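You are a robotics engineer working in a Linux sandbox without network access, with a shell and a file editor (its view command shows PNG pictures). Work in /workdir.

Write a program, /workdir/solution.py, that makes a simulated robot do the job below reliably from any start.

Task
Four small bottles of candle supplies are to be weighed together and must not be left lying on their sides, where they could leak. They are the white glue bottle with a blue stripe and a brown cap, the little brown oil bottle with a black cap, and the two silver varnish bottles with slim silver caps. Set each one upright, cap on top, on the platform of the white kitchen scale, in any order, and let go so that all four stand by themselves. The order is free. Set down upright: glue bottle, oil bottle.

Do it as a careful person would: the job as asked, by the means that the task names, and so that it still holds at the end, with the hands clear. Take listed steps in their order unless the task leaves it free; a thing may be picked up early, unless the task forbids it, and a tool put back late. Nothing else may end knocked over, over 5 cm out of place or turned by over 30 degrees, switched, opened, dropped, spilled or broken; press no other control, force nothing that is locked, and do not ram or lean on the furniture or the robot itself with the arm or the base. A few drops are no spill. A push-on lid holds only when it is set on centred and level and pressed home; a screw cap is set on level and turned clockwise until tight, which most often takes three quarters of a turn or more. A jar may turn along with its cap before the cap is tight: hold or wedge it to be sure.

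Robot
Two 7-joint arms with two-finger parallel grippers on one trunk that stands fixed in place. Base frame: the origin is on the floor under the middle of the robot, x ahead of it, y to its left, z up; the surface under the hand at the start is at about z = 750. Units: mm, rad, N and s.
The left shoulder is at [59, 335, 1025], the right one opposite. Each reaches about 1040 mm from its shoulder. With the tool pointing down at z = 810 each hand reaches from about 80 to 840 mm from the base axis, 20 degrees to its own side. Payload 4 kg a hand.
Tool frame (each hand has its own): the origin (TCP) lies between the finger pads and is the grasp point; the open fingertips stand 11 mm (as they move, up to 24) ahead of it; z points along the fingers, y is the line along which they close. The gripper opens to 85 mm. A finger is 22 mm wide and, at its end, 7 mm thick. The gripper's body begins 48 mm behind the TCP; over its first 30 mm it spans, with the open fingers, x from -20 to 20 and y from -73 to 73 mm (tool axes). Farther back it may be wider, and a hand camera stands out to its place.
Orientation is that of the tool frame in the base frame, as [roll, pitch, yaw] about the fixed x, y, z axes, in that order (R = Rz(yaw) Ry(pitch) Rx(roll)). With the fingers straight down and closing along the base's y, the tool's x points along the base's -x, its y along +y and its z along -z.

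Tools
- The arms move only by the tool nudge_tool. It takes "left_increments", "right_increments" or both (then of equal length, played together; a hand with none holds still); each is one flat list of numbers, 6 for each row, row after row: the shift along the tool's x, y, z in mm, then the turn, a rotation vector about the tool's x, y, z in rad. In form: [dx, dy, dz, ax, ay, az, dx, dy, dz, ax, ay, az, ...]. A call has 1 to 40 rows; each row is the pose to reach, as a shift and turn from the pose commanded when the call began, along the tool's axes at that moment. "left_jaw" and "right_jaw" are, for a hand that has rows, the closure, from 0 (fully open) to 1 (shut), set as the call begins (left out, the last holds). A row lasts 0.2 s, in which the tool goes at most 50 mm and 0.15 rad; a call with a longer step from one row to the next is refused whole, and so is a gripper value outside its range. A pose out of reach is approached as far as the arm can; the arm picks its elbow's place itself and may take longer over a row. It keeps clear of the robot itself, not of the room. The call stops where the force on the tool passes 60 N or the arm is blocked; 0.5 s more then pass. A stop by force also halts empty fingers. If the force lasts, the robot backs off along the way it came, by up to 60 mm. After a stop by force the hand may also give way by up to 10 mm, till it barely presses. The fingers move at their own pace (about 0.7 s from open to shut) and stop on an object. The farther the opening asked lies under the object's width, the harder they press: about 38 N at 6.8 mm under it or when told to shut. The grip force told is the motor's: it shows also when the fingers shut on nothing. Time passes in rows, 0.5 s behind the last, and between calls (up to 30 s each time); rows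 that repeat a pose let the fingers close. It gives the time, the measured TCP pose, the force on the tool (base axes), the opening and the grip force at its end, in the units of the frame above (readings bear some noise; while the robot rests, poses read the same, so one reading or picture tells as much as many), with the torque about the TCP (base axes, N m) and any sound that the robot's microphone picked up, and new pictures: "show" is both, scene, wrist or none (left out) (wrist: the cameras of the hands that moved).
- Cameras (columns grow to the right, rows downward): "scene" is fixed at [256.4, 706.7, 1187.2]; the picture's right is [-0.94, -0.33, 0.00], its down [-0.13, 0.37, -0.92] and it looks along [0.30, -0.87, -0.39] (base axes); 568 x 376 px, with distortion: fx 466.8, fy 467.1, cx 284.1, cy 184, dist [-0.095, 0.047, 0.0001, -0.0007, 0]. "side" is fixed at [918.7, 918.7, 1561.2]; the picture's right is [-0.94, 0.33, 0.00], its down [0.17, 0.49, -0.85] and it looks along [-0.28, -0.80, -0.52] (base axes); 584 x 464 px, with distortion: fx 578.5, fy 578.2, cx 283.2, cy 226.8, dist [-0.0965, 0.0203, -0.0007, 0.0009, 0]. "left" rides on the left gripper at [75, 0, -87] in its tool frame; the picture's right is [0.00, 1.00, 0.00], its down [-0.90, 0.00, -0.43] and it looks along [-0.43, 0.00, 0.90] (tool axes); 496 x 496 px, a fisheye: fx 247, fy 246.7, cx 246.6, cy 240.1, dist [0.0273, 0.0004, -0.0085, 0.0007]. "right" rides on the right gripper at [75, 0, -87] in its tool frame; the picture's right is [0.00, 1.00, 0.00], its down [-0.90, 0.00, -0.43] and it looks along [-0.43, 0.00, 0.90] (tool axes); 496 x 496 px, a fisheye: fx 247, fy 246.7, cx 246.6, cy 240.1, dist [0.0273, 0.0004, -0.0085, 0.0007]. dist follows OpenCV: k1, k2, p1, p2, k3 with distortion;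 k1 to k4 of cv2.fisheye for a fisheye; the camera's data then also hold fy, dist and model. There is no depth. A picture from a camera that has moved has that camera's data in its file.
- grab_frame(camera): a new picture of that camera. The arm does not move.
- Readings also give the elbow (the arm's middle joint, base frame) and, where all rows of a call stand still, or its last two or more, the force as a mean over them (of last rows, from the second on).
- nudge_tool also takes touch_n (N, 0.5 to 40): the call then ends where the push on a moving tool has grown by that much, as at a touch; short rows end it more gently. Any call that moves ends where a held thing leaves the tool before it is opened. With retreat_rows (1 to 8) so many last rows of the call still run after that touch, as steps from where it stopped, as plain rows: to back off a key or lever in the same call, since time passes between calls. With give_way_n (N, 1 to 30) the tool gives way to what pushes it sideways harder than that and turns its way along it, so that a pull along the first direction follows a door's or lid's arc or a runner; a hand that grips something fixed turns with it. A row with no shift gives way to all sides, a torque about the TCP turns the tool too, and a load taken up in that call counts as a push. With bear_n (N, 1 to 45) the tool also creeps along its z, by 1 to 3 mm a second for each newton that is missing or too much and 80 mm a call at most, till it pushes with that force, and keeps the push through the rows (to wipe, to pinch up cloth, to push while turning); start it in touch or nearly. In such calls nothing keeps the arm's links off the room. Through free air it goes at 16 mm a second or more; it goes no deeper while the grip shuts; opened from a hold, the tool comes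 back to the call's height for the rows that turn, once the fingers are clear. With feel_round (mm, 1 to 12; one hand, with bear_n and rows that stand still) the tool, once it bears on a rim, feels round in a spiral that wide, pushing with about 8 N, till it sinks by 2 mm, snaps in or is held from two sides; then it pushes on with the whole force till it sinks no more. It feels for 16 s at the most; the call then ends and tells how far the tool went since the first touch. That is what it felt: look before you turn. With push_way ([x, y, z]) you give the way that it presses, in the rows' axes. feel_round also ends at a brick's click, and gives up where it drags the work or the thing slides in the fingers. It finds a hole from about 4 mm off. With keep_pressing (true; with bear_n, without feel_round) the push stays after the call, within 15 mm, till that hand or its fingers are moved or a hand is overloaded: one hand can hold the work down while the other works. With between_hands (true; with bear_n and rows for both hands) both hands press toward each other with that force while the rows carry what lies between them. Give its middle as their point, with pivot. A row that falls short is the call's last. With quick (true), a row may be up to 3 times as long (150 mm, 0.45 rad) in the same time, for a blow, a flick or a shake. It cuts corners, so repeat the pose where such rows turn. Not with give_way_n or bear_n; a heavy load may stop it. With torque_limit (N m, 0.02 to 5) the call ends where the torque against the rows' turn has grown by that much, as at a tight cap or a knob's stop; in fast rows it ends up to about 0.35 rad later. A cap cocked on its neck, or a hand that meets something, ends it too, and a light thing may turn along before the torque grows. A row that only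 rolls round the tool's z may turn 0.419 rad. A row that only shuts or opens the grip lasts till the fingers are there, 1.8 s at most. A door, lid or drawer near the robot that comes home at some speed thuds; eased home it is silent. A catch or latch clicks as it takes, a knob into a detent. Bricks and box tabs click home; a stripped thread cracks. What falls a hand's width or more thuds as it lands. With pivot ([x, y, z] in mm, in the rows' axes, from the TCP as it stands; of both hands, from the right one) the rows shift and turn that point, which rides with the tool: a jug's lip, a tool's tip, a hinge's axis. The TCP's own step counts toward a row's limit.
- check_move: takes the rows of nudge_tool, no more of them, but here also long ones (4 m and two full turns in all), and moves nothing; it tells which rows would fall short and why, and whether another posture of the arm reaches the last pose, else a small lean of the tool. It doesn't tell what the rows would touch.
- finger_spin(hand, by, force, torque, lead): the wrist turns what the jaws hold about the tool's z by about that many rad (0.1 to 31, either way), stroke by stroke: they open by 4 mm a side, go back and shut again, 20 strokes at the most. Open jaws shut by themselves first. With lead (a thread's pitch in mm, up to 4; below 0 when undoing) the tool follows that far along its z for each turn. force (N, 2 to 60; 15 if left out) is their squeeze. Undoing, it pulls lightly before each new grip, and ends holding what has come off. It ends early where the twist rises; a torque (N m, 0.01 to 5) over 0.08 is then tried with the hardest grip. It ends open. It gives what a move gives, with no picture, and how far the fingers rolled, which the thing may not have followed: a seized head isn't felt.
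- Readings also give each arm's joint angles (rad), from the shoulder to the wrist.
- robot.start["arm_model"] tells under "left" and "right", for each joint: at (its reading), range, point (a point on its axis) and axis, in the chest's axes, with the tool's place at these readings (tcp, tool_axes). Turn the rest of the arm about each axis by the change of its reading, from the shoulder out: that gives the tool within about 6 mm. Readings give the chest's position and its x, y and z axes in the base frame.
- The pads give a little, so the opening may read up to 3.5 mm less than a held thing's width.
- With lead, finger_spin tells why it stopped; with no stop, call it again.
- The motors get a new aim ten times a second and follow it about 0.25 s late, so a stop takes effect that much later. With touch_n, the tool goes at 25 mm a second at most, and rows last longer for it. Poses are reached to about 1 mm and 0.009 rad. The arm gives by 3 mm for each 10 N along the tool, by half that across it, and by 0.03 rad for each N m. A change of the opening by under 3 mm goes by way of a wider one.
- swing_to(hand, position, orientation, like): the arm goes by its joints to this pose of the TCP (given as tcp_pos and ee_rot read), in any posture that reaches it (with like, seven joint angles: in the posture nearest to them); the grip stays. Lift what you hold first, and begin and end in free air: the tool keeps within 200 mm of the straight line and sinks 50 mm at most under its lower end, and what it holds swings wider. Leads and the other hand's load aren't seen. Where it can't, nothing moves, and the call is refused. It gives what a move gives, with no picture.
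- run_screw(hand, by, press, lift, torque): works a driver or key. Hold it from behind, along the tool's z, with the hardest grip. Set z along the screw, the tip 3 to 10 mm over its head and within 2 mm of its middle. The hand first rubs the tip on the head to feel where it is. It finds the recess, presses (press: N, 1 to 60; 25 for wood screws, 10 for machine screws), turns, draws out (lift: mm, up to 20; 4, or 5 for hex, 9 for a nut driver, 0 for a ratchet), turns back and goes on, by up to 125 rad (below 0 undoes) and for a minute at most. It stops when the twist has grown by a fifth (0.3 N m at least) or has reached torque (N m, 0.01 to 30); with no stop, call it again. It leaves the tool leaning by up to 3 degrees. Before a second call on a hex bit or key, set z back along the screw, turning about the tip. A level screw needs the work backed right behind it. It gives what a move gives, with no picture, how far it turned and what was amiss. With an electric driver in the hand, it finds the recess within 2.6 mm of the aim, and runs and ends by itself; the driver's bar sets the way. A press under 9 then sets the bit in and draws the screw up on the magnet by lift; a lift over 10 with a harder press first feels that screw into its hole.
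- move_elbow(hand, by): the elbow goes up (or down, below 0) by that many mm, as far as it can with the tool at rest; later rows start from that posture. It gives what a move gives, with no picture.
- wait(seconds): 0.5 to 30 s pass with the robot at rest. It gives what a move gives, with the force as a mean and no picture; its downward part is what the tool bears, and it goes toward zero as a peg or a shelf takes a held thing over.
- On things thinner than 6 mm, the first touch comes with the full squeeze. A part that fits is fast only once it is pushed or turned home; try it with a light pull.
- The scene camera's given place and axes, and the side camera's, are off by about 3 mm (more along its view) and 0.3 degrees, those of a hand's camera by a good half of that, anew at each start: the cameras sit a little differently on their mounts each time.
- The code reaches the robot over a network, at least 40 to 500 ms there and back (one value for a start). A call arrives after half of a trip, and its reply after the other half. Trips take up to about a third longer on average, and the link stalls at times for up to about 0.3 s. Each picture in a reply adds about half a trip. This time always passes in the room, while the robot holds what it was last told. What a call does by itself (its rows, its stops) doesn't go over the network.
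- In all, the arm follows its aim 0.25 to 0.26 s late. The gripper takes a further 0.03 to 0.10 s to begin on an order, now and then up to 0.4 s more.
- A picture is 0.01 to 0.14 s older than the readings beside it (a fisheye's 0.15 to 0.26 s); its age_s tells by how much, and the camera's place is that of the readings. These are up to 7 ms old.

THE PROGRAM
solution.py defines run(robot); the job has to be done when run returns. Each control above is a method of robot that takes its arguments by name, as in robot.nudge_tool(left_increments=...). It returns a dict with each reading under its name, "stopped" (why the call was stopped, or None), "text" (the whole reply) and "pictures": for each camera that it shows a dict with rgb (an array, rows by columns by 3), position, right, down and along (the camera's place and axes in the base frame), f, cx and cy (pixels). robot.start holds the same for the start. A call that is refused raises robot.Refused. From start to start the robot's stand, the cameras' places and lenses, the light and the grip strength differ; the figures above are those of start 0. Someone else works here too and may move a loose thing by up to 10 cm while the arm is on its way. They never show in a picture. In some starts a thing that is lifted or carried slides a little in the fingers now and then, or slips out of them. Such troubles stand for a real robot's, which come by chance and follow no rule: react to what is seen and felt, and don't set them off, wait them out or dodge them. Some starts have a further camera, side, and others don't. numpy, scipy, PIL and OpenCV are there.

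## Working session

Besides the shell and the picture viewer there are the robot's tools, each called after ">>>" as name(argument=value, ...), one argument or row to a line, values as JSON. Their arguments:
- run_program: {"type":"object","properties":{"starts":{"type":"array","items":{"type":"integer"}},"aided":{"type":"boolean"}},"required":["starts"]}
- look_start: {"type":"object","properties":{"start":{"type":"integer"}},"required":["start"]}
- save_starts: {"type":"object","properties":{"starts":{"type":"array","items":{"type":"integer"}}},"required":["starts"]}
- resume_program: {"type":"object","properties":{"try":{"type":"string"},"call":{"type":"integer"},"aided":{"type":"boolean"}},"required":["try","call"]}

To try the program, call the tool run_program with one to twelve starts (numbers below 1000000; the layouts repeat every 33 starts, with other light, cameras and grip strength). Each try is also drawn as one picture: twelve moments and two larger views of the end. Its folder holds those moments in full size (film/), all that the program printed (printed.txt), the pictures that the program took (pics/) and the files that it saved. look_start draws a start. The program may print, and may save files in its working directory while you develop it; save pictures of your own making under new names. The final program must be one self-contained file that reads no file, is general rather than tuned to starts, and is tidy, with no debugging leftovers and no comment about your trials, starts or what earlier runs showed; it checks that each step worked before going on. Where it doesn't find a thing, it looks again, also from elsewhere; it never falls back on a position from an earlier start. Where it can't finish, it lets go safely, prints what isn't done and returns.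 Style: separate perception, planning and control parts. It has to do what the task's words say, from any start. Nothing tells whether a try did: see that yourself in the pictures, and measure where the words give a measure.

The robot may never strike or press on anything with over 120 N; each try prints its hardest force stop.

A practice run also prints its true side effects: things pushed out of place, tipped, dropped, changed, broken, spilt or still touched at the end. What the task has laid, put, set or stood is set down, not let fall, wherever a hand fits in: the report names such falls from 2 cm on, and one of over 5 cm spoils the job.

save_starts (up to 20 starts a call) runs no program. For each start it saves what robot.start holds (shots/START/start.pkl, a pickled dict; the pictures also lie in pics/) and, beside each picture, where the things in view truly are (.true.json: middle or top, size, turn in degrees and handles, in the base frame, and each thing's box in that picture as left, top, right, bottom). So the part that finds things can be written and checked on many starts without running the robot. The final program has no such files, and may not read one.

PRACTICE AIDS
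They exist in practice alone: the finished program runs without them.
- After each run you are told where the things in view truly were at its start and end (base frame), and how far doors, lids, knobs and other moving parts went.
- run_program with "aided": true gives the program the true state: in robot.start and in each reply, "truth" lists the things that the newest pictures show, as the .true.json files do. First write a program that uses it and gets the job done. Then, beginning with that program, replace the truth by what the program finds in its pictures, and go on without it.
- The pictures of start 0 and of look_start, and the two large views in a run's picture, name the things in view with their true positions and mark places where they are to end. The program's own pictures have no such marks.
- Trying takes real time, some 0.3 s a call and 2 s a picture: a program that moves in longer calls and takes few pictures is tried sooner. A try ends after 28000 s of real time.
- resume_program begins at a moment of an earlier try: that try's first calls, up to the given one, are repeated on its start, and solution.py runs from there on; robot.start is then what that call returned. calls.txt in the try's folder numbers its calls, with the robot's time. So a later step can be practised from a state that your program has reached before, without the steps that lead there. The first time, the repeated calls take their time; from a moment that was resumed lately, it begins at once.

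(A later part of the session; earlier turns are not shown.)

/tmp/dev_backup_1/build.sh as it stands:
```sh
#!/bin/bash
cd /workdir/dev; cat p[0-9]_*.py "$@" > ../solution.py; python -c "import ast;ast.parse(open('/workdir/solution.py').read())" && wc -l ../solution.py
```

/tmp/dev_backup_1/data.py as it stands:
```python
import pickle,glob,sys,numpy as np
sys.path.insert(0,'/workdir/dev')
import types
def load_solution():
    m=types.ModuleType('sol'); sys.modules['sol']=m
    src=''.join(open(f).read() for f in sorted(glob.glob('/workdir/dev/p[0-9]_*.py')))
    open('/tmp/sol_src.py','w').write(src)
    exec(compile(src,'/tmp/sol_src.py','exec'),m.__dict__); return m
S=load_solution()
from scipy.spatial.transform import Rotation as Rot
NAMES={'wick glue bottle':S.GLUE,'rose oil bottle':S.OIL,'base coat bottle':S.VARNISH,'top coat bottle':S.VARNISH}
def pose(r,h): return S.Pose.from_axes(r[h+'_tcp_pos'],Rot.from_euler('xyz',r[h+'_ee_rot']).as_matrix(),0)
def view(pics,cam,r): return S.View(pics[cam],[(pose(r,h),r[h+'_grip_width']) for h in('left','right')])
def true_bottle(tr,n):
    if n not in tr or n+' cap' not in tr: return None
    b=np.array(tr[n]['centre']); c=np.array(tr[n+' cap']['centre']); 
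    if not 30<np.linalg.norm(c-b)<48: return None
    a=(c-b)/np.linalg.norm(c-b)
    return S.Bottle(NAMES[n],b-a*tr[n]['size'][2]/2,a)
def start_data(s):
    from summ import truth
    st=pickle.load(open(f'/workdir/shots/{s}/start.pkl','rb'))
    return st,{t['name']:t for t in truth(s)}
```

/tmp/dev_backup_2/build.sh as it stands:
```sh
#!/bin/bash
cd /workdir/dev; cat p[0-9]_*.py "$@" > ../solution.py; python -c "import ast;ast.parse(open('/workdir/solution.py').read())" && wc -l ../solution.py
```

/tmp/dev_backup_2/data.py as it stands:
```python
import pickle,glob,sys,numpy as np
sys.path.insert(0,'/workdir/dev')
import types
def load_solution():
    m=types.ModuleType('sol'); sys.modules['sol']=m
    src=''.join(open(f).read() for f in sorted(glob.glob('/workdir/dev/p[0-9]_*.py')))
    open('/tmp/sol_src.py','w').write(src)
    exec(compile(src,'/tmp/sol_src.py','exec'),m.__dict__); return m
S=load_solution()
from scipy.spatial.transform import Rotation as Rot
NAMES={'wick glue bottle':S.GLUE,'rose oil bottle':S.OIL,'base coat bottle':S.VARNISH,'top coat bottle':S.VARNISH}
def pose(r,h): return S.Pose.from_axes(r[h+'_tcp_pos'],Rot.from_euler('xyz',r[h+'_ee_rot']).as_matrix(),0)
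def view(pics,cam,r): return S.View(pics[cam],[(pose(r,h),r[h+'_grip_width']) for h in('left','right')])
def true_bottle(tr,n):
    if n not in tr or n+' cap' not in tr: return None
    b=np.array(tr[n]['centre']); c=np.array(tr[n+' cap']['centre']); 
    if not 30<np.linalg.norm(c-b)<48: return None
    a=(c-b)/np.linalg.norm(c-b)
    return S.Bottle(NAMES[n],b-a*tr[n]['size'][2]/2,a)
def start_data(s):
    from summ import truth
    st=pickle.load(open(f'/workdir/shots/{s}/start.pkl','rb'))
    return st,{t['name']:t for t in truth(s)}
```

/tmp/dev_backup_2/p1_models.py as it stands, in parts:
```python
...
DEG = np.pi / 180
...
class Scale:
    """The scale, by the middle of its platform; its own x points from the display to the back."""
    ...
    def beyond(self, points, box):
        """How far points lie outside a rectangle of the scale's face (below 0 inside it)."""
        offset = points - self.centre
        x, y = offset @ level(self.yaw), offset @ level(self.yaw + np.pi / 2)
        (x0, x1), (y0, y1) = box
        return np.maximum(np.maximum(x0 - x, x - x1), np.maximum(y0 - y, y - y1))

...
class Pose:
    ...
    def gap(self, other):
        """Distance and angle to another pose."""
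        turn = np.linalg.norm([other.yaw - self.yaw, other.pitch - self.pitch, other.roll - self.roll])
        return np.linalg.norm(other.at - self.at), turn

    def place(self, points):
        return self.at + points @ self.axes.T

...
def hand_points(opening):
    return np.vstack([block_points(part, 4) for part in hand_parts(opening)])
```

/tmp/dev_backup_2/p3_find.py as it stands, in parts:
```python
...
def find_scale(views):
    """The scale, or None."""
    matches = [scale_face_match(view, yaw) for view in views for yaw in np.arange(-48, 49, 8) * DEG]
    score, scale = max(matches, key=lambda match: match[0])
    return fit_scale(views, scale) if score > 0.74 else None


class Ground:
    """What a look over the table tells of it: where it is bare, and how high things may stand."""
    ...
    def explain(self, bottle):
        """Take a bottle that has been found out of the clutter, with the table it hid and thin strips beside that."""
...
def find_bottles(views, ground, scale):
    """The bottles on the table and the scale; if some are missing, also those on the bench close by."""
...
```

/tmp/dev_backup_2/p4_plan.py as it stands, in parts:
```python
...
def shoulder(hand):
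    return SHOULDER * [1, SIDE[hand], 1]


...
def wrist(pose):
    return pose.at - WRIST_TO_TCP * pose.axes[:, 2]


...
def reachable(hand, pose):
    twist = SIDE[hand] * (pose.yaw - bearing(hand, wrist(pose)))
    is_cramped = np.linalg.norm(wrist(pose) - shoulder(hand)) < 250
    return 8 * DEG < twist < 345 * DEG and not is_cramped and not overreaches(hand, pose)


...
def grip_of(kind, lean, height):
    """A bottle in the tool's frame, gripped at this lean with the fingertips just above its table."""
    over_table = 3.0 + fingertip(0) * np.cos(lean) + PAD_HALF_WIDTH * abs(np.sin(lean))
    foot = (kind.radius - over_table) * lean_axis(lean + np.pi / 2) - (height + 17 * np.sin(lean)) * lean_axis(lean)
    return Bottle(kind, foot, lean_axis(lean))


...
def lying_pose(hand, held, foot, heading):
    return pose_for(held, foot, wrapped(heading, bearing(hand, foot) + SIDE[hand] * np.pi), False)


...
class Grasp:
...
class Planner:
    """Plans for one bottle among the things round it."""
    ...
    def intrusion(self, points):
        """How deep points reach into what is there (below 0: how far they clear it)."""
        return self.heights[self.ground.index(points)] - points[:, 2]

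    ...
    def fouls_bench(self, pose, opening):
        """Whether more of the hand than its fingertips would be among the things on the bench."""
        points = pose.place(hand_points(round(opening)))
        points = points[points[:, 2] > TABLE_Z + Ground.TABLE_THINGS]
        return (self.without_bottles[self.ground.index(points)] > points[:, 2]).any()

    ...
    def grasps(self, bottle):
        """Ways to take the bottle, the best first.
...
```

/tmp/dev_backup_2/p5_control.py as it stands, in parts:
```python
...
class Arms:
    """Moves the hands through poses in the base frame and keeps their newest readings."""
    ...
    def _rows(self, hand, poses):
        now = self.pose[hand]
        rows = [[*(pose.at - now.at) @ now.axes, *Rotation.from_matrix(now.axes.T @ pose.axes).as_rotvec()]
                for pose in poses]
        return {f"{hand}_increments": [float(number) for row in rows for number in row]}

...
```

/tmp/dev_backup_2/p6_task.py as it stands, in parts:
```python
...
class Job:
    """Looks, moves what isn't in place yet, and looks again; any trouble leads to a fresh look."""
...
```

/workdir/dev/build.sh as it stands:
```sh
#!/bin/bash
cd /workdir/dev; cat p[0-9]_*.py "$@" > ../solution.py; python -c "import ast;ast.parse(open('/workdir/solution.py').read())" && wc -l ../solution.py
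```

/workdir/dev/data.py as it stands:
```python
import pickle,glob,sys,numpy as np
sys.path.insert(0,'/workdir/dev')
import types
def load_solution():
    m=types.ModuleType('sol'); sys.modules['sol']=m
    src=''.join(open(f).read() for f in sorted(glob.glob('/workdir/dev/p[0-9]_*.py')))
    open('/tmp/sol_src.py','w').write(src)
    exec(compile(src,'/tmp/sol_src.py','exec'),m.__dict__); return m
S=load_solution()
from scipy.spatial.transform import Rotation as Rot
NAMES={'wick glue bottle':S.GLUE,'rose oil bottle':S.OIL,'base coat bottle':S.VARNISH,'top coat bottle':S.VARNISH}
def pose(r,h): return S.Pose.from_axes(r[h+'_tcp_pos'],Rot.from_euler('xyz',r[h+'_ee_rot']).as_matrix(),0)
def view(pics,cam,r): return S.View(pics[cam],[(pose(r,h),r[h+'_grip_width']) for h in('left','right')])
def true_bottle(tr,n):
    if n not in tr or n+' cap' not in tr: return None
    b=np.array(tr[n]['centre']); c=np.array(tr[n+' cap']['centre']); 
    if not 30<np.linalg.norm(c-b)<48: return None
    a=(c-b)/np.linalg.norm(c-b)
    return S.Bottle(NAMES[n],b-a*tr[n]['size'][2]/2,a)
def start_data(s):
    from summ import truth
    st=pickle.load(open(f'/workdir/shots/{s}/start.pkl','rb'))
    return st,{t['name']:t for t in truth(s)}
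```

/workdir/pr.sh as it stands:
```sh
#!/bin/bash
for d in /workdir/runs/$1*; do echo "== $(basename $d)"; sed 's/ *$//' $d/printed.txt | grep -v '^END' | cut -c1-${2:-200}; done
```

>>> run_program(
  starts=[62,63,64,65,66],
  aided=true,
)

```text
start 62: the program ran to its end; ended at 302 s after 126 calls; force stops 0; side effects: none; picture: runs/021_start62/film.png
truly, at the start (base frame, mm): wick glue bottle middle [604.0, -273.0, 766.0], turned -135.0 degrees; kitchen scale pan top [843.0, 25.0, 768.0], turned -90.0 degrees; rose oil bottle middle [550.0, 42.0, 762.0], turned 11.0 degrees; top coat bottle middle [550.0, 211.0, 765.0], turned -90.0 degrees; base coat bottle middle [548.0, -108.0, 765.0], turned -14.0 degrees; soy wax cube middle [550.0, 282.0, 759.0], turned -90.0 degrees; top coat bottle cap middle [550.0, 171.0, 766.0], turned -90.0 degrees; soy wax cube middle [549.0, 103.0, 759.0], turned -86.0 degrees; rose oil bottle cap middle [555.0, 5.0, 761.0], turned 11.0 degrees; base coat bottle cap middle [548.0, -148.0, 766.0], turned -14.0 degrees; brown mailer box middle [752.0, 300.0, 763.0], turned -88.0 degrees; soy wax cube middle [550.0, -40.0, 759.0], turned -90.0 degrees; round candle glass middle [760.0, 160.0, 773.0], turned -90.0 degrees; green wax cactus middle [550.0, -220.0, 764.0], turned -90.0 degrees; tabbed wick middle [800.0, 215.0, 785.0], turned -90.0 degrees
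truly, at the end (base frame, mm): wick glue bottle middle [865.0, 67.0, 789.0], turned -27.0 degrees; kitchen scale pan top [843.0, 25.0, 768.0], turned -90.0 degrees; rose oil bottle middle [806.0, -18.0, 793.0], turned 35.0 degrees; top coat bottle middle [806.0, 67.0, 788.0], turned 26.0 degrees; base coat bottle middle [866.0, -17.0, 788.0], turned 20.0 degrees; seven-cup succulent mould middle [761.0, -163.0, 836.0], turned -80.0 degrees; green wax cactus middle [550.0, -220.0, 764.0], turned -90.0 degrees; soy wax cube middle [549.0, 103.0, 759.0], turned -86.0 degrees; round candle glass middle [760.0, 160.0, 773.0], turned -90.0 degrees; tool case lid middle [823.0, -175.0, 815.0], turned to -0.0 degrees (shut 0.0, open 100.0); top coat bottle cap middle [806.0, 67.0, 828.0], turned 26.0 degrees; soy wax cube middle [550.0, 282.0, 759.0], turned -90.0 degrees; tabbed wick middle [800.0, 215.0, 785.0], turned -90.0 degrees; soy wax cube middle [550.0, -40.0, 759.0], turned -90.0 degrees; kitchen scale tare button middle [739.0, -30.0, 769.0], slid to -0.0 (shut 0.0, open 2.0); rose oil bottle cap middle [806.0, -18.0, 830.0], turned 35.0 degrees
truly, parts that move: tool case lid turns from 0 (shut) to 100 (open) degrees: -0 at the start, -0 to -0 on the way, -0 at the end; kitchen scale tare button slides from 0 (shut) to 2 (open) mm: -0 at the start, -0 to -0 on the way, -0 at the end

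start 63: the program ran to its end; ended at 279 s after 113 calls; force stops 0; side effects: none; picture: runs/021_start63/film.png
truly, at the start (base frame, mm): wick glue bottle middle [604.0, -273.0, 766.0], turned -135.0 degrees; kitchen scale pan top [843.0, 25.0, 768.0], turned -90.0 degrees; rose oil bottle middle [550.0, 41.0, 762.0], turned 11.0 degrees; top coat bottle middle [550.0, 211.0, 765.0], turned -90.0 degrees; base coat bottle middle [548.0, -108.0, 765.0], turned -14.0 degrees; top coat bottle cap middle [550.0, 171.0, 766.0], turned -90.0 degrees; soy wax cube middle [549.0, 103.0, 759.0], turned -86.0 degrees; soy wax cube middle [550.0, 282.0, 759.0], turned -90.0 degrees; rose oil bottle cap middle [555.0, 5.0, 761.0], turned 11.0 degrees; base coat bottle cap middle [548.0, -148.0, 766.0], turned -14.0 degrees; soy wax cube middle [550.0, -40.0, 759.0], turned -90.0 degrees; green wax cactus middle [550.0, -220.0, 764.0], turned -90.0 degrees; seven-cup succulent mould middle [761.0, -163.0, 836.0], turned -80.0 degrees; round candle glass middle [760.0, 160.0, 773.0], turned -90.0 degrees; wick glue bottle cap middle [634.0, -303.0, 766.0], turned -135.0 degrees
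truly, at the end (base frame, mm): wick glue bottle middle [861.0, -22.0, 789.0], turned -34.0 degrees; kitchen scale pan top [843.0, 25.0, 768.0], turned -90.0 degrees; rose oil bottle middle [821.0, 52.0, 780.0], turned -14.0 degrees; top coat bottle middle [865.0, 62.0, 788.0], turned 30.0 degrees; base coat bottle middle [792.0, -27.0, 788.0], turned 20.0 degrees; seven-cup succulent mould middle [761.0, -163.0, 836.0], turned -80.0 degrees; green wax cactus middle [550.0, -220.0, 764.0], turned -90.0 degrees; soy wax cube middle [549.0, 103.0, 759.0], turned -86.0 degrees; round candle glass middle [760.0, 160.0, 773.0], turned -90.0 degrees; tool case lid middle [823.0, -175.0, 815.0], turned to -0.0 degrees (shut 0.0, open 100.0); soy wax cube middle [550.0, 282.0, 759.0], turned -90.0 degrees; tabbed wick middle [800.0, 215.0, 785.0], turned -90.0 degrees; base coat bottle cap middle [792.0, -27.0, 828.0], turned 20.0 degrees; soy wax cube middle [550.0, -40.0, 759.0], turned -90.0 degrees; kitchen scale tare button middle [739.0, -30.0, 769.0], slid to -0.0 (shut 0.0, open 2.0); brown mailer box middle [752.0, 300.0, 763.0], turned -88.0 degrees
truly, parts that move: tool case lid turns from 0 (shut) to 100 (open) degrees: -0 at the start, -0 to -0 on the way, -0 at the end; kitchen scale tare button slides from 0 (shut) to 2 (open) mm: -0 at the start, -0 to -0 on the way, -0 at the end

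start 64: the program ran to its end; ended at 282 s after 115 calls; force stops 0; side effects: none; picture: runs/021_start64/film.png
truly, at the start (base frame, mm): wick glue bottle middle [604.0, -273.0, 766.0], turned -135.0 degrees; kitchen scale pan top [843.0, 25.0, 768.0], turned -90.0 degrees; rose oil bottle middle [550.0, 41.0, 762.0], turned 11.0 degrees; top coat bottle middle [550.0, 211.0, 765.0], turned -90.0 degrees; base coat bottle middle [548.0, -108.0, 765.0], turned -14.0 degrees; soy wax cube middle [550.0, 282.0, 759.0], turned -90.0 degrees; top coat bottle cap middle [550.0, 171.0, 766.0], turned -90.0 degrees; soy wax cube middle [549.0, 103.0, 759.0], turned -86.0 degrees; base coat bottle cap middle [548.0, -148.0, 766.0], turned -14.0 degrees; green wax cactus middle [550.0, -220.0, 764.0], turned -90.0 degrees; soy wax cube middle [550.0, -40.0, 759.0], turned -90.0 degrees; rose oil bottle cap middle [555.0, 5.0, 761.0], turned 11.0 degrees; wick glue bottle cap middle [634.0, -303.0, 766.0], turned -135.0 degrees; brown mailer box middle [752.0, 300.0, 763.0], turned -88.0 degrees; round candle glass middle [760.0, 160.0, 773.0], turned -90.0 degrees; seven-cup succulent mould middle [761.0, -163.0, 836.0], turned -80.0 degrees
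truly, at the end (base frame, mm): wick glue bottle middle [794.0, 70.0, 789.0], turned -24.0 degrees; kitchen scale pan top [843.0, 25.0, 768.0], turned -90.0 degrees; rose oil bottle middle [806.0, -19.0, 793.0], turned 36.0 degrees; top coat bottle middle [868.0, -20.0, 788.0], turned 12.0 degrees; base coat bottle middle [875.0, 65.0, 783.0], turned -84.0 degrees; seven-cup succulent mould middle [761.0, -163.0, 836.0], turned -80.0 degrees; green wax cactus middle [550.0, -220.0, 764.0], turned -90.0 degrees; wick glue bottle cap middle [794.0, 70.0, 832.0], turned -24.0 degrees; soy wax cube middle [549.0, 103.0, 759.0], turned -86.0 degrees; round candle glass middle [760.0, 160.0, 773.0], turned -90.0 degrees; tool case lid middle [823.0, -175.0, 815.0], turned to -0.0 degrees (shut 0.0, open 100.0); soy wax cube middle [550.0, 282.0, 759.0], turned -90.0 degrees; tabbed wick middle [800.0, 215.0, 785.0], turned -90.0 degrees; soy wax cube middle [550.0, -40.0, 759.0], turned -90.0 degrees; kitchen scale tare button middle [739.0, -30.0, 769.0], slid to -0.0 (shut 0.0, open 2.0); rose oil bottle cap middle [806.0, -19.0, 830.0], turned 36.0 degrees
truly, parts that move: tool case lid turns from 0 (shut) to 100 (open) degrees: -0 at the start, -0 to -0 on the way, -0 at the end; kitchen scale tare button slides from 0 (shut) to 2 (open) mm: -0 at the start, -0 to -0 on the way, -0 at the end; dial turns from 0 (shut) to 355 (open) degrees: 0 at the start, 0 to 0 on the way, 0 at the end

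start 65: the program ran to its end; ended at 735 s after 305 calls; force stops 0; side effects: none; picture: runs/021_start65/film.png
truly, at the start (base frame, mm): wick glue bottle middle [604.0, -273.0, 766.0], turned -135.0 degrees; kitchen scale pan top [843.0, 25.0, 768.0], turned -90.0 degrees; rose oil bottle middle [550.0, 41.0, 762.0], turned 11.0 degrees; top coat bottle middle [550.0, 211.0, 765.0], turned -90.0 degrees; base coat bottle middle [548.0, -108.0, 765.0], turned -14.0 degrees; top coat bottle cap middle [550.0, 171.0, 766.0], turned -90.0 degrees; base coat bottle cap middle [548.0, -148.0, 766.0], turned -14.0 degrees; green wax cactus middle [550.0, -220.0, 764.0], turned -90.0 degrees; soy wax cube middle [550.0, 282.0, 759.0], turned -90.0 degrees; soy wax cube middle [549.0, 103.0, 759.0], turned -86.0 degrees; soy wax cube middle [550.0, -40.0, 759.0], turned -90.0 degrees; rose oil bottle cap middle [555.0, 5.0, 761.0], turned 11.0 degrees
truly, at the end (base frame, mm): wick glue bottle middle [870.0, -16.0, 789.0], turned -34.0 degrees; kitchen scale pan top [843.0, 25.0, 768.0], turned -90.0 degrees; rose oil bottle middle [550.0, 41.0, 762.0], turned 11.0 degrees; top coat bottle middle [620.0, 2.0, 765.0], turned 134.0 degrees; base coat bottle middle [658.0, -111.0, 765.0], turned 132.0 degrees; seven-cup succulent mould middle [762.0, -164.0, 836.0], turned -79.0 degrees; base coat bottle cap middle [682.0, -79.0, 766.0], turned 132.0 degrees; green wax cactus middle [550.0, -220.0, 764.0], turned -90.0 degrees; soy wax cube middle [549.0, 103.0, 759.0], turned -86.0 degrees; round candle glass middle [760.0, 160.0, 773.0], turned -90.0 degrees; tool case lid middle [823.0, -175.0, 815.0], turned to -0.0 degrees (shut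 0.0, open 100.0); soy wax cube middle [550.0, 282.0, 759.0], turned -90.0 degrees; tabbed wick middle [800.0, 215.0, 785.0], turned -90.0 degrees; top coat bottle cap middle [588.0, -21.0, 766.0], turned 134.0 degrees; soy wax cube middle [550.0, -40.0, 759.0], turned -90.0 degrees; kitchen scale tare button middle [739.0, -30.0, 769.0], slid to -0.0 (shut 0.0, open 2.0)
truly, parts that move: tool case lid turns from 0 (shut) to 100 (open) degrees: -0 at the start, -0 to -0 on the way, -0 at the end; kitchen scale tare button slides from 0 (shut) to 2 (open) mm: -0 at the start, -0 to -0 on the way, -0 at the end

start 66: the program ran to its end; ended at 304 s after 133 calls; force stops 0; side effects: none; picture: runs/021_start66/film.png
truly, at the start (base frame, mm): wick glue bottle middle [554.0, -273.0, 766.0], turned -135.0 degrees; kitchen scale pan top [793.0, 25.0, 768.0], turned -90.0 degrees; rose oil bottle middle [500.0, 42.0, 762.0], turned 11.0 degrees; top coat bottle middle [500.0, 211.0, 765.0], turned -90.0 degrees; base coat bottle middle [498.0, -108.0, 765.0], turned -14.0 degrees; base coat bottle cap middle [498.0, -148.0, 766.0], turned -14.0 degrees; green wax cactus middle [500.0, -220.0, 764.0], turned -90.0 degrees; top coat bottle cap middle [500.0, 171.0, 766.0], turned -90.0 degrees; soy wax cube middle [499.0, 103.0, 759.0], turned -86.0 degrees; soy wax cube middle [500.0, -40.0, 759.0], turned -90.0 degrees; soy wax cube middle [500.0, 282.0, 759.0], turned -90.0 degrees; seven-cup succulent mould middle [711.0, -163.0, 836.0], turned -80.0 degrees; rose oil bottle cap middle [505.0, 5.0, 761.0], turned 11.0 degrees; wick glue bottle cap middle [584.0, -303.0, 766.0], turned -135.0 degrees
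truly, at the end (base frame, mm): wick glue bottle middle [813.0, -17.0, 789.0], turned -33.0 degrees; kitchen scale pan top [793.0, 25.0, 768.0], turned -90.0 degrees; rose oil bottle middle [757.0, -17.0, 793.0], turned 6.0 degrees; top coat bottle middle [756.0, 67.0, 788.0], turned 17.0 degrees; base coat bottle middle [815.0, 68.0, 788.0], turned 27.0 degrees; seven-cup succulent mould middle [711.0, -163.0, 836.0], turned -80.0 degrees; tool case lid middle [773.0, -175.0, 815.0], turned to -0.0 degrees (shut 0.0, open 100.0); round candle glass middle [710.0, 160.0, 773.0], turned -90.0 degrees; top coat bottle cap middle [756.0, 67.0, 828.0], turned 17.0 degrees; tabbed wick middle [750.0, 215.0, 785.0], turned -90.0 degrees; grey-green wax slab middle [828.0, -155.0, 837.0], turned -90.0 degrees; blue silicone tub middle [828.0, -155.0, 838.0], turned -90.0 degrees; rose oil bottle cap middle [757.0, -17.0, 830.0], turned 6.0 degrees; white tool case middle [773.0, -175.0, 778.0], turned -90.0 degrees; tabbed wick middle [782.0, 227.0, 785.0], turned -90.0 degrees; kitchen scale tare button middle [689.0, -30.0, 769.0], slid to -0.0 (shut 0.0, open 2.0)
truly, parts that move: tool case lid turns from 0 (shut) to 100 (open) degrees: -0 at the start, -0 to -0 on the way, -0 at the end; kitchen scale tare button slides from 0 (shut) to 2 (open) mm: -0 at the start, -0 to -0 on the way, -0 at the end
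```

```bash
cd /workdir && ./pr.sh 021_start63 175 | grep -v 'close \|stood\|held w\|CHECK'; ./pr.sh 021_start64 175 | grep -v 'close \|stood\|held w\|CHECK'; ./pr.sh 021_start65 175 | grep -v 'stood\|held w\|CHECK' | head -70
```

```text
== 021_start63
  8 survey t=10 scale [842.  22. 768.] -0.4 [('g', 0.85, 'L', 617, -285), ('o', 0.82, 'L', 549, 26), ('v', 0.64, 'L', 547, 187), ('v', 0.53, 'L', 546, -128)]
  SCRAMBLED glue bottle 562 -355 -149 False 750.0 right 0
  SCRAMBLED varnish bottle 484 -251 -155 False 750.0 left 15
  SCRAMBLED oil bottle 817 41 -108 False 768.0 right 45
  ---- scrambled at call 43
  51 survey t=125 scale [842.  21. 768.] -0.8 [('g', 0.78, 'L', 559, -354), ('o', 0.58, 'L', 814, 37), ('v', 0.54, 'L', 546, -129), ('v', 0.48, 'L', 479, -248)]
No safe way to take the oil bottle as it lies.
  53 grasp glue right lean 45 yaw -150 roll 0 h 32 w 33 open 59 put yaw 11 True
  71 grasp varn right lean 35 yaw -157 roll 0 h 26 w 31 open 57 put yaw 1 True
  89 grasp varn right lean 50 yaw -89 roll 0 h 33 w 31 open 57 put yaw 13 True
  111 survey t=266 scale [842.  22. 768.] -0.5 [('g', 0.92, 'S', 859, -24), ('v', 0.72, 'S', 789, -29), ('v', 0.7, 'S', 863, 58), ('o', 0.53, 'L', 813, 39)]
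No safe way to take the oil bottle as it lies.
Not done: no oil bottle was seen standing on the scale.
time 278.5 calls 113 pics 27
== 021_start64
  8 survey t=12 scale [844.  24. 768.] -0.3 [('g', 0.89, 'L', 618, -288), ('o', 0.82, 'L', 551, 28), ('v', 0.63, 'L', 549, 187), ('v', 0.62, 'L', 547, -127)]
  SCRAMBLED varnish bottle 514 -336 152 True 750.0 right 45
  SCRAMBLED varnish bottle 855 59 -162 False 768.0 right 45
  SCRAMBLED glue bottle 603 325 -115 False 750.0 right 30
  ---- scrambled at call 49
  57 survey t=133 scale [844.  23. 768.] -0.2 [('g', 1.01, 'L', 601, 317), ('o', 0.84, 'L', 551, 28), ('v', 0.64, 'L', 856, 57), ('v', 0.53, 'S', 514, -336)]
No safe way to take the varnish bottle as it lies.
  59 grasp varn right lean 45 yaw -25 roll 0 h 26 w 31 open 57 put yaw 11 True
  75 grasp oil  right lean 45 yaw -82 roll 0 h 27 w 23 open 49 put yaw 13 True
  91 grasp glue right lean 45 yaw -115 roll 0 h 32 w 33 open 59 put yaw -11 True
  113 survey t=269 scale [844.  23. 768.] -0.2 [('o', 0.9, 'S', 805, -20), ('g', 0.87, 'S', 794, 69), ('v', 0.79, 'S', 868, -20), ('v', 0.39, 'L', 856, 58)]
No safe way to take the varnish bottle as it lies.
Not done: no varnish bottle was seen standing on the scale.
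time 281.6 calls 115 pics 27
== 021_start65
  8 survey t=10 scale [844.  28. 768.] 0.9 [('g', 0.87, 'L', 618, -286), ('o', 0.83, 'L', 551, 30), ('v', 0.62, 'L', 549, 193), ('v', 0.55, 'L', 548, -126)]
  12 close varn 0.67 [551 230 765] tilt 90 err [ 1 -1  1] 1.4 true tilt 88
  SCRAMBLED varnish bottle 602 -6 -145 False 750.0 right 15
  22 close varn 0.61 [549 -89 765] tilt 90 err [ 1 -1  1] 1.5 true tilt 88
  SCRAMBLED varnish bottle 669 -95 52 False 750.0 right -15
  ---- scrambled at call 76
  85 survey t=97 scale [844.  26. 768.] -0.3 [('g', 0.87, 'L', 618, -286), ('o', 0.82, 'L', 551, 30), ('v', 0.66, 'L', 670, -94), ('v', 0.6, 'L', 603, -10)]
  87 grasp glue right lean 35 yaw -45 roll 0 h 32 w 33 open 59 put yaw 11 True
  89 close glue 0.95 [ 590 -258  766] tilt 90 err [1 0 0] 0.5 true tilt 90
  103 grasp varn right lean -15 yaw -306 roll 0 h 26 w 31 open 57 put yaw -90 False
Looking again, since a move was refused: row 1 steps farther than a row can; nothing moved.
While letting go, the right hand fell short by 100 mm and 0.00 rad.
  115 survey t=171 scale [844.  26. 768.] -0.1 [('g', 0.94, 'S', 870, -14), ('o', 0.84, 'L', 551, 30), ('v', 0.66, 'L', 669, -94), ('v', 0.61, 'L', 603, -10)]
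  117 grasp varn right lean -20 yaw -306 roll 0 h 26 w 31 open 57 put yaw -90 False
Looking again, since the right hand fell short by 47 mm and 2.32 rad.
  128 survey t=212 scale [844.  27. 768.] 0.0 [('g', 0.95, 'S', 870, -13), ('o', 0.83, 'L', 551, 30), ('v', 0.67, 'L', 669, -94), ('v', 0.62, 'L', 603, -10)]
  130 grasp varn right lean -15 yaw -306 roll 0 h 26 w 31 open 57 put yaw -90 False
Looking again, since the right hand fell short by 43 mm and 2.31 rad.
  141 survey t=251 scale [844.  27. 768.] -0.1 [('g', 0.94, 'S', 870, -14), ('o', 0.84, 'L', 551, 30), ('v', 0.66, 'L', 669, -93), ('v', 0.63, 'L', 603, -10)]
  143 grasp varn right lean -20 yaw -306 roll 0 h 26 w 31 open 57 put yaw -90 False
Looking again, since the right hand fell short by 47 mm and 2.33 rad.
  154 survey t=292 scale [844.  27. 768.] -0.1 [('g', 0.97, 'S', 871, -13), ('o', 0.83, 'L', 551, 30), ('v', 0.67, 'L', 669, -94), ('v', 0.58, 'L', 603, -11)]
  156 grasp varn right lean -15 yaw -306 roll 0 h 26 w 31 open 57 put yaw -90 False
Looking again, since the right hand fell short by 43 mm and 2.29 rad.
  167 survey t=332 scale [844.  26. 768.] -0.1 [('g', 0.95, 'S', 870, -14), ('o', 0.83, 'L', 551, 30), ('v', 0.67, 'L', 669, -94), ('v', 0.6, 'L', 603, -10)]
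  169 grasp varn right lean -15 yaw -306 roll 0 h 26 w 31 open 57 put yaw -90 False
Looking again, since the right hand fell short by 43 mm and 2.31 rad.
  180 survey t=369 scale [844.  27. 768.] -0.1 [('g', 0.96, 'S', 870, -13), ('o', 0.84, 'L', 551, 30), ('v', 0.68, 'L', 669, -94), ('v', 0.56, 'L', 604, -11)]
  182 grasp varn right lean -15 yaw -306 roll 0 h 26 w 31 open 57 put yaw -90 False
Looking again, since the right hand fell short by 43 mm and 2.30 rad.
  193 survey t=408 scale [844.  26. 768.] -0.1 [('g', 0.96, 'S', 870, -14), ('o', 0.84, 'L', 551, 30), ('v', 0.67, 'L', 669, -94), ('v', 0.61, 'L', 603, -10)]
  195 grasp varn right lean -15 yaw -306 roll 0 h 26 w 31 open 57 put yaw -90 False
Looking again, since the right hand fell short by 43 mm and 2.29 rad.
  206 survey t=445 scale [844.  26. 768.] 0.0 [('g', 0.96, 'S', 870, -14), ('o', 0.84, 'L', 551, 30), ('v', 0.67, 'L', 669, -94), ('v', 0.63, 'L', 603, -10)]
  208 grasp varn right lean -20 yaw -306 roll 0 h 26 w 31 open 57 put yaw -90 False
Looking again, since the right hand fell short by 47 mm and 2.32 rad.
  219 survey t=482 scale [844.  26. 768.] -0.3 [('g', 0.96, 'S', 870, -14), ('o', 0.83, 'L', 551, 31), ('v', 0.66, 'L', 669, -94), ('v', 0.57, 'L', 602, -8)]
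  221 grasp varn right lean -20 yaw -306 roll 0 h 26 w 31 open 57 put yaw -90 False
Looking again, since the right hand fell short by 46 mm and 2.31 rad.
  232 survey t=519 scale [844.  26. 768.] 0.0 [('g', 0.93, 'S', 870, -14), ('o', 0.83, 'L', 551, 30), ('v', 0.68, 'L', 669, -94), ('v', 0.6, 'L', 603, -11)]
  234 grasp varn right lean -15 yaw -306 roll 0 h 26 w 31 open 57 put yaw -90 False
Looking again, since the right hand fell short by 42 mm and 2.27 rad.
  245 survey t=556 scale [844.  27. 768.] -0.1 [('g', 0.96, 'S', 870, -14), ('o', 0.84, 'L', 550, 30), ('v', 0.66, 'L', 669, -94), ('v', 0.58, 'L', 603, -10)]
  247 grasp varn right lean -15 yaw -306 roll 0 h 26 w 31 open 57 put yaw -90 False
Looking again, since the right hand fell short by 43 mm and 2.29 rad.
  258 survey t=593 scale [844.  27. 768.] 0.0 [('g', 0.95, 'S', 870, -13), ('o', 0.84, 'L', 551, 30), ('v', 0.65, 'L', 669, -93), ('v', 0.58, 'L', 601, -8)]
  260 grasp varn right lean -20 yaw -306 roll 0 h 26 w 31 open 57 put yaw -90 False
Looking again, since the right hand fell short by 47 mm and 2.30 rad.
  271 survey t=629 scale [844.  26. 768.] -0.1 [('g', 0.96, 'S', 870, -14), ('o', 0.83, 'L', 551, 30), ('v', 0.68, 'L', 669, -94), ('v', 0.57, 'L', 604, -11)]
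  273 grasp varn right lean -20 yaw -306 roll 0 h 26 w 31 open 57 put yaw -90 False
Looking again, since the right hand fell short by 48 mm and 2.32 rad.
  284 survey t=667 scale [844.  26. 768.] 0.0 [('g', 0.97, 'S', 870, -14), ('o', 0.83, 'L', 551, 30), ('v', 0.68, 'L', 669, -94), ('v', 0.56, 'L', 602, -8)]
  286 grasp varn right lean -15 yaw -306 roll 0 h 26 w 31 open 57 put yaw -90 False
Looking again, since the right hand fell short by 43 mm and 2.31 rad.
  297 survey t=704 scale [844.  27. 768.] -0.1 [('g', 0.97, 'S', 870, -13), ('o', 0.83, 'L', 551, 30), ('v', 0.66, 'L', 669, -93), ('v', 0.6, 'L', 603, -10)]
  299 grasp varn right lean -15 yaw -306 roll 0 h 26 w 31 open 57 put yaw -90 False
Looking again, since the right hand fell short by 43 mm and 2.30 rad.
Not done: no oil bottle, no varnish bottle, no varnish bottle was seen standing on the scale.
time 734.9 calls 304 pics 74
```

```bash
cd /workdir && sed -n '100,108p;117,121p' runs/021_start65/calls.txt | cut -c1-420
```

```text
100 140.6 s nudge_tool
101 140.6 s grab_frame
102 143.6 s nudge_tool
103 143.7 s check_move
104 150.6 s nudge_tool
105 152.2 s nudge_tool
106 153.1 s nudge_tool
107 159.3 s nudge_tool
108 160.7 s nudge_tool
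117 185.4 s check_move
118 191.7 s nudge_tool
119 193.5 s nudge_tool
120 199.9 s nudge_tool
121 201.3 s nudge_tool
```

```bash
cd /workdir/dev && cat > t33.py <<'E'
from data import *
import collections
def survey_of(run,upto):
    log=pickle.load(open(f'/workdir/runs/{run}/log.pkl','rb'))
    L=[e for e in log if e[0]<=upto][-4:]
    V=[view(e[2],list(e[2])[0],e[3]) for e in L]
    sc=S.find_scale(V[2:]); g=S.Ground(V[:2]); bs=S.find_bottles(V,g,sc)
    for b in bs: g.explain(b)
    return sc,g,bs
if __name__=='__main__':
  for run,n in(('021_start63',51),('021_start64',57)):
    sc,g,bs=survey_of(run,n); b=[b for b in bs if sc.beyond(b.middle,S.Scale.BODY)<0][0]
    P=S.Planner(g,sc,[o for o in bs if o is not b]); print(run,np.round(b.foot),np.degrees(np.arctan2(b.axis[1],b.axis[0])))
    for hand in S.SIDE:
      for lean in(-45,-30,-15,0,15,30,45):
        held=S.grip_of(b.kind,lean*S.DEG,b.kind.grip_height); pose=S.lying_pose(hand,held,b.foot,np.arctan2(b.axis[1],b.axis[0])); w=2*b.kind.radius
        pts=pose.place(S.hand_points(round(w+26))); I=P.intrusion(pts); i=I.argmax()
        G=S.Grasp(hand,pose,held,w,w+26,None,False)
        print('  ',hand,lean,'reach',S.reachable(hand,pose),S.reachable(hand,G.look),'span %.0f %.0f'%tuple(np.linalg.norm(S.wrist(p)-S.shoulder(hand)) for p in(pose,G.look)),'fouls',P.fouls_bench(pose,w+14),'crowd %.0f'%I.clip(0).sum(),np.round(pts[i]))
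    print(len(list(P.grasps(b))))
E
python t33.py
```

```text
021_start63 [827.  72. 780.] -109.2021133754047
   right -45 reach False False span 1028 986 fouls True crowd 3455 [848. 178. 793.]
   right -30 reach False False span 974 986 fouls True crowd 844 [845. 172. 826.]
   right -15 reach False False span 915 939 fouls False crowd 0 [842. 162. 861.]
   right 0 reach False False span 853 865 fouls False crowd 0 [837.  29. 773.]
   right 15 reach False False span 794 792 fouls False crowd 0 [838.  30. 773.]
   right 30 reach False False span 742 748 fouls False crowd 0 [839.  32. 773.]
   right 45 reach True False span 702 748 fouls False crowd 0 [839.  35. 773.]
   left -45 reach False False span 838 833 fouls True crowd 3455 [848. 178. 793.]
   left -30 reach False False span 824 833 fouls True crowd 844 [845. 172. 826.]
   left -15 reach False False span 817 828 fouls False crowd 0 [842. 162. 861.]
   left 0 reach False False span 816 827 fouls False crowd 0 [837.  29. 773.]
   left 15 reach False False span 821 834 fouls False crowd 0 [838.  30. 773.]
   left 30 reach False False span 833 843 fouls False crowd 0 [839.  32. 773.]
   left 45 reach False False span 850 843 fouls False crowd 0 [839.  35. 773.]
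0
021_start64 [894.  69. 783.] -162.92890581469558
   right -45 reach False False span 1131 1074 fouls True crowd 3400 [993. 115. 793.]
   right -30 reach False False span 1065 1074 fouls True crowd 774 [992.  94. 826.]
   right -15 reach False False span 988 1013 fouls False crowd 0 [887.  37. 775.]
   right 0 reach False False span 906 914 fouls False crowd 0 [867.  31. 775.]
   right 15 reach False False span 822 811 fouls False crowd 0 [868.  31. 775.]
   right 30 reach False False span 742 742 fouls False crowd 0 [870.  32. 775.]
   right 45 reach True False span 675 742 fouls False crowd 0 [872.  33. 774.]
   left -45 reach False False span 1051 1002 fouls True crowd 3400 [993. 115. 793.]
   left -30 reach False False span 993 1002 fouls True crowd 774 [992.  94. 826.]
   left -15 reach False False span 928 950 fouls False crowd 0 [887.  37. 775.]
   left 0 reach False False span 859 868 fouls False crowd 0 [867.  31. 775.]
   left 15 reach False False span 791 785 fouls False crowd 0 [868.  31. 775.]
   left 30 reach False False span 730 733 fouls False crowd 0 [870.  32. 775.]
   left 45 reach True False span 681 733 fouls False crowd 0 [872.  33. 774.]
0
```

```bash
cd /workdir && cat > dev/dbg1.py <<'E'

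Job.ROUNDS=1
_n0=Arms._nudge
def _n(self,hand,poses,**o):
    r=_n0(self,hand,poses,**o); last=self.robot.last
    print('N',hand,len(poses),'want',np.round(poses[-1].at),round(poses[-1].yaw/DEG),'got',np.round(self.pose[hand].at),round(self.pose[hand].yaw/DEG),np.round(last[hand+'_joint angles'],2))
    if self.pose[hand].gap(poses[-1])[1]>.1: print(last['text'][:700])
    return r
Arms._nudge=_n
_c0=Arms.can_follow
def _c(self,hand,path):
    print('C',len(path),self.robot.check_move(**self._rows(hand,path))['text'][:500]); return _c0(self,hand,path)
Arms.can_follow=_c
E
dev/build.sh tail.py dbg1.py; python - <<'E'
import pickle
st=pickle.load(open('/workdir/shots/0/start.pkl','rb'))
print([(j['range'],j['at']) for j in st['arm_model']['right']['joints']] if 'joints' in st['arm_model']['right'] else st['arm_model']['right'])
E
```

```text
1339 ../solution.py
{'at': [0.56531, 0.09547, -0.02915, 1.37846, 0.00279, 1.66766, 2.54731], 'range': [[-3.05433, 3.05433], [-2.19911, 2.19911], [-3.05433, 3.05433], [0.03491, 2.53073], [-3.05433, 3.05433], [-2.04204, 2.04204], [-3.05433, 3.05433]], 'point': [[60.0, -330.0, -128.4], [62.9, -334.5, 0.0], [83.2, -329.2, 209.4], [96.6, -313.1, 418.9], [265.0, -191.7, 439.0], [352.2, -132.6, 449.3], [352.1, -132.4, 281.8]], 'axis': [[0.0, 0.0, 1.0], [-0.5357, 0.8444, 0.0], [-0.0806, -0.0511, -0.9954], [-0.56, 0.8285, 0.0028], [-0.8248, -0.5572, -0.0967], [-0.5598, 0.8286, 0.0], [0.0001, 0.0, 1.0]], 'slides': [False, False, False, False, False, False, False], 'tcp': [352.1, -132.4, 139.8], 'tool_axes': [[-1.0, 0.0001, 0.0001], [0.0001, 1.0, 0.0], [-0.0001, 0.0, -1.0]]}
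```

>>> resume_program(
  try="021_start65",
  call=110,
)

```text
start 65: the program ran to its end; ended at 205 s after 14 calls; force stops 0; side effects: none; picture: runs/022_start65/film.png
truly, at the start (base frame, mm): wick glue bottle middle [604.0, -273.0, 766.0], turned -135.0 degrees; kitchen scale pan top [843.0, 25.0, 768.0], turned -90.0 degrees; rose oil bottle middle [550.0, 41.0, 762.0], turned 11.0 degrees; top coat bottle middle [550.0, 211.0, 765.0], turned -90.0 degrees; base coat bottle middle [548.0, -108.0, 765.0], turned -14.0 degrees; top coat bottle cap middle [550.0, 171.0, 766.0], turned -90.0 degrees; base coat bottle cap middle [548.0, -148.0, 766.0], turned -14.0 degrees; green wax cactus middle [550.0, -220.0, 764.0], turned -90.0 degrees; soy wax cube middle [550.0, 282.0, 759.0], turned -90.0 degrees; soy wax cube middle [549.0, 103.0, 759.0], turned -86.0 degrees; soy wax cube middle [550.0, -40.0, 759.0], turned -90.0 degrees; rose oil bottle cap middle [555.0, 5.0, 761.0], turned 11.0 degrees
truly, at the end (base frame, mm): wick glue bottle middle [870.0, -16.0, 789.0], turned -34.0 degrees; kitchen scale pan top [843.0, 25.0, 768.0], turned -90.0 degrees; rose oil bottle middle [550.0, 41.0, 762.0], turned 11.0 degrees; top coat bottle middle [620.0, 2.0, 765.0], turned 134.0 degrees; base coat bottle middle [658.0, -111.0, 765.0], turned 132.0 degrees; seven-cup succulent mould middle [762.0, -164.0, 836.0], turned -79.0 degrees; base coat bottle cap middle [682.0, -79.0, 766.0], turned 132.0 degrees; green wax cactus middle [550.0, -220.0, 764.0], turned -90.0 degrees; round candle glass middle [760.0, 160.0, 773.0], turned -90.0 degrees; soy wax cube middle [549.0, 103.0, 759.0], turned -86.0 degrees; tool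 case lid middle [823.0, -175.0, 815.0], turned to -0.0 degrees (shut 0.0, open 100.0); tabbed wick middle [800.0, 215.0, 785.0], turned -90.0 degrees; soy wax cube middle [550.0, 282.0, 759.0], turned -90.0 degrees; top coat bottle cap middle [588.0, -21.0, 766.0], turned 134.0 degrees; soy wax cube middle [550.0, -40.0, 759.0], turned -90.0 degrees; kitchen scale tare button middle [739.0, -30.0, 769.0], slid to -0.0 (shut 0.0, open 2.0)
truly, parts that move: tool case lid turns from 0 (shut) to 100 (open) degrees: -0 at the start, -0 to -0 on the way, -0 at the end; kitchen scale tare button slides from 0 (shut) to 2 (open) mm: -0 at the start, -0 to -0 on the way, -0 at the end
```

```bash
cd /workdir && ./pr.sh 022 420
```

```text
== 022_start65
N left 8 want [758. 163. 947.] -1 got [757. 164. 946.] -1 [ 0.05  0.88 -0.54  0.97  0.6   1.08  2.6 ]
N right 8 want [ 759. -106.  947.] 5 got [ 759. -108.  945.] 5 [ 0.57  0.92  0.62  0.9   2.66 -1.1  -0.01]
  6 survey t=171 scale [844.  26. 768.] -0.1 [('g', 0.95, 'S', 870, -14), ('o', 0.82, 'L', 551, 30), ('v', 0.68, 'L', 669, -94), ('v', 0.62, 'L', 603, -10)]
N left 21 want [ 702.  323. 1043.] 108 got [ 700.  323. 1044.] 108 [-0.63  0.89 -0.75  0.96 -0.22  1.3   1.44]
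C 20 every row is in reach
  9 grasp varn right lean -20 yaw -306 roll 0 h 26 w 31 open 57 put yaw -90 False
N right 24 want [ 626. -145.  897.] -152 got [ 626. -144.  897.] -152 [ 0.51  1.22  0.98  0.44  2.37 -1.99 -2.77]
N right 24 want [ 645. -128.  849.] -306 got [ 626. -140.  890.] -174 [ 0.5   1.27  1.27  0.47  2.   -2.05 -3.07]
time: 192.2
left_tcp_pos: [700.6, 322.9, 1044.1]
left_ee_rot: [3.142, -0.782, -1.253]
left_contact_force: [-0.6, 0.6, -0.2]
left_wrist_torque: [0.03, -0.01, -0.02]
left_grip_width: 4.0
left_finger_force: 0.1
left_joint angles: [-0.625, 0.892, -0.75, 0.955, -0.216, 1.297, 1.44]
left_elbow: [317.3, 524.4, 1293.4]
right_tcp_pos: [626.4, -140.1, 890.2]
right_ee_rot: [3.136, 0.344, 0.112]
right_contact_force: [0.3, 0.4, 0.2]
right_wrist_torque: [-0.01, 0.03, 0.02]
right_grip_width: 85.3
right_finger_force: 0.1
right_joint angles: [0.501, 1.269, 1.267, 0.469, 2.004, -2.051, -3.07]
right_elbow: [419.5, -146.5, 1142.7]
right hand out of reach, approached as far as the arm can: row 4 (row 4: joint 6,
Looking again, since the right hand fell short by 47 mm and 2.32 rad.
N right 24 want [ 634. -167.  956.] -17 got [ 634. -168.  956.] -17 [ 0.72  0.89  1.05  1.1   2.4  -1.48 -0.13]
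N right 4 want [ 635. -170.  963.] 0 got [ 634. -171.  963.] 0 [ 0.67  0.88  0.98  1.03  2.44 -1.53  0.13]
N left 20 want [635. 170. 963.] 0 got [637. 168. 964.] 0 [ 0.    0.84 -0.66  0.98  0.48  1.45  2.6 ]
Not done: no oil bottle, no varnish bottle, no varnish bottle was seen standing on the scale.
time 204.5 calls 14 pics 4
```

```bash
cd /workdir && python - <<'E'
import pickle,glob,numpy as np
for d in sorted(glob.glob('runs/01[2-9]*')+glob.glob('runs/02[01]*')):
    try: log=pickle.load(open(d+'/log.pkl','rb'))
    except Exception as e: continue
    out=[]
    for h in('right','left'):
        j=np.array([e[3][h+'_joint angles'] for e in log]); n=[e[0] for e in log]
        neg=[(n[i],log[i][1][:9]) for i in np.flatnonzero(j[:,5]<0)]
        out.append('%s min j6 %.2f maxj5 %.1f neg %d %s'%(h[0],j[:,5].min(),abs(j[:,4]).max(),len(neg),neg[:1]))
    print(d[5:],' | '.join(out))
E
```

```text
012_start23 r min j6 -1.62 maxj5 2.3 neg 12 [(78, 'look_at_h')] | l min j6 0.55 maxj5 2.2 neg 0 []
012_start24 r min j6 -1.76 maxj5 2.3 neg 19 [(83, 'look_at_h')] | l min j6 -1.55 maxj5 2.6 neg 13 [(97, 'look_at_h')]
012_start25 r min j6 -1.72 maxj5 2.5 neg 17 [(76, 'look_at_h')] | l min j6 -0.35 maxj5 1.0 neg 1 [(90, 'look_at_h')]
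012_start26 r min j6 -1.70 maxj5 2.7 neg 18 [(46, 'look_with')] | l min j6 -1.81 maxj5 2.4 neg 24 [(62, 'look_at_h')]
013_start27 r min j6 -1.56 maxj5 2.4 neg 7 [(18, 'look_at_h')] | l min j6 1.05 maxj5 0.6 neg 0 []
013_start28 r min j6 -1.71 maxj5 2.3 neg 24 [(18, 'look_at_h')] | l min j6 1.05 maxj5 0.6 neg 0 []
013_start29 r min j6 -1.81 maxj5 2.3 neg 24 [(18, 'look_at_h')] | l min j6 1.04 maxj5 0.5 neg 0 []
013_start30 r min j6 -1.64 maxj5 2.2 neg 18 [(27, 'look_at_h')] | l min j6 1.04 maxj5 0.5 neg 0 []
013_start31 r min j6 -1.71 maxj5 2.3 neg 24 [(18, 'look_at_h')] | l min j6 1.05 maxj5 0.5 neg 0 []
013_start32 r min j6 -1.62 maxj5 2.3 neg 17 [(21, 'look_at_h')] | l min j6 1.05 maxj5 0.6 neg 0 []
013_start40 r min j6 -1.62 maxj5 2.4 neg 11 [(37, 'look_at_h')] | l min j6 1.00 maxj5 0.5 neg 0 []
013_start41 r min j6 -1.52 maxj5 2.4 neg 13 [(18, 'look_at_h')] | l min j6 1.06 maxj5 0.5 neg 0 []
013_start42 r min j6 -1.50 maxj5 2.6 neg 12 [(28, 'look_clos')] | l min j6 0.94 maxj5 0.6 neg 0 []
013_start43 r min j6 -1.68 maxj5 2.1 neg 19 [(18, 'look_at_h')] | l min j6 1.06 maxj5 0.7 neg 0 []
014_start30 r min j6 -1.69 maxj5 2.3 neg 18 [(36, 'look_at_h')] | l min j6 1.04 maxj5 0.5 neg 0 []
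014_start44 r min j6 -1.70 maxj5 2.1 neg 19 [(20, 'look_at_h')] | l min j6 1.03 maxj5 0.5 neg 0 []
015_start45 r min j6 -1.65 maxj5 2.3 neg 9 [(59, 'look_at_h')] | l min j6 0.89 maxj5 0.7 neg 0 []
015_start46 r min j6 -1.80 maxj5 2.4 neg 20 [(113, 'look_at_h')] | l min j6 0.98 maxj5 0.7 neg 0 []
015_start47 r min j6 -1.63 maxj5 2.3 neg 8 [(98, 'look_clos')] | l min j6 1.06 maxj5 0.5 neg 0 []
015_start48 r min j6 -0.35 maxj5 0.9 neg 4 [(59, 'look_at_h')] | l min j6 0.89 maxj5 0.7 neg 0 []
016_start49 r min j6 -1.82 maxj5 2.8 neg 37 [(132, 'look_at_h')] | l min j6 0.98 maxj5 1.2 neg 0 []
016_start50 r min j6 -1.54 maxj5 2.4 neg 6 [(268, 'look_at_h')] | l min j6 1.05 maxj5 1.0 neg 0 []
016_start51 r min j6 -1.55 maxj5 2.4 neg 6 [(210, 'look_at_h')] | l min j6 1.10 maxj5 1.4 neg 0 []
019_start52 r min j6 -1.64 maxj5 2.2 neg 19 [(18, 'look_at_h')] | l min j6 1.05 maxj5 0.7 neg 0 []
019_start53 r min j6 -1.74 maxj5 2.5 neg 28 [(18, 'look_at_h')] | l min j6 -1.68 maxj5 2.6 neg 10 [(87, 'look_at_h')]
019_start54 r min j6 -1.62 maxj5 2.3 neg 14 [(37, 'look_at_h')] | l min j6 1.05 maxj5 0.4 neg 0 []
019_start55 r min j6 -1.55 maxj5 2.4 neg 12 [(18, 'look_at_h')] | l min j6 1.05 maxj5 0.5 neg 0 []
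019_start56 r min j6 -1.68 maxj5 2.2 neg 19 [(18, 'look_at_h')] | l min j6 1.06 maxj5 1.0 neg 0 []
019_start57 r min j6 -1.68 maxj5 2.2 neg 19 [(18, 'look_at_h')] | l min j6 1.04 maxj5 0.5 neg 0 []
020_start46 r min j6 -1.50 maxj5 2.5 neg 6 [(114, 'look_at_h')] | l min j6 0.99 maxj5 0.6 neg 0 []
020_start58 r min j6 -1.64 maxj5 2.4 neg 21 [(59, 'look_clos')] | l min j6 1.05 maxj5 0.5 neg 0 []
020_start59 r min j6 -1.61 maxj5 2.4 neg 12 [(56, 'look_at_h')] | l min j6 1.03 maxj5 0.5 neg 0 []
020_start60 r min j6 -1.70 maxj5 2.2 neg 25 [(49, 'look_at_h')] | l min j6 1.03 maxj5 0.5 neg 0 []
020_start61 r min j6 -1.58 maxj5 2.6 neg 20 [(77, 'look_at_h')] | l min j6 1.02 maxj5 0.5 neg 0 []
021_start62 r min j6 -1.46 maxj5 2.6 neg 7 [(48, 'look_at_h')] | l min j6 1.05 maxj5 1.0 neg 0 []
021_start63 r min j6 -1.48 maxj5 2.6 neg 10 [(63, 'look_at_h')] | l min j6 1.03 maxj5 0.6 neg 0 []
021_start64 r min j6 0.77 maxj5 2.1 neg 0 [] | l min j6 1.05 maxj5 0.7 neg 0 []
021_start65 r min j6 -1.62 maxj5 2.8 neg 63 [(95, 'look_at_h')] | l min j6 1.06 maxj5 1.4 neg 0 []
021_start66 r min j6 -1.75 maxj5 2.3 neg 18 [(66, 'look_at_h')] | l min j6 -0.47 maxj5 2.1 neg 3 [(101, 'look_at_h')]
```

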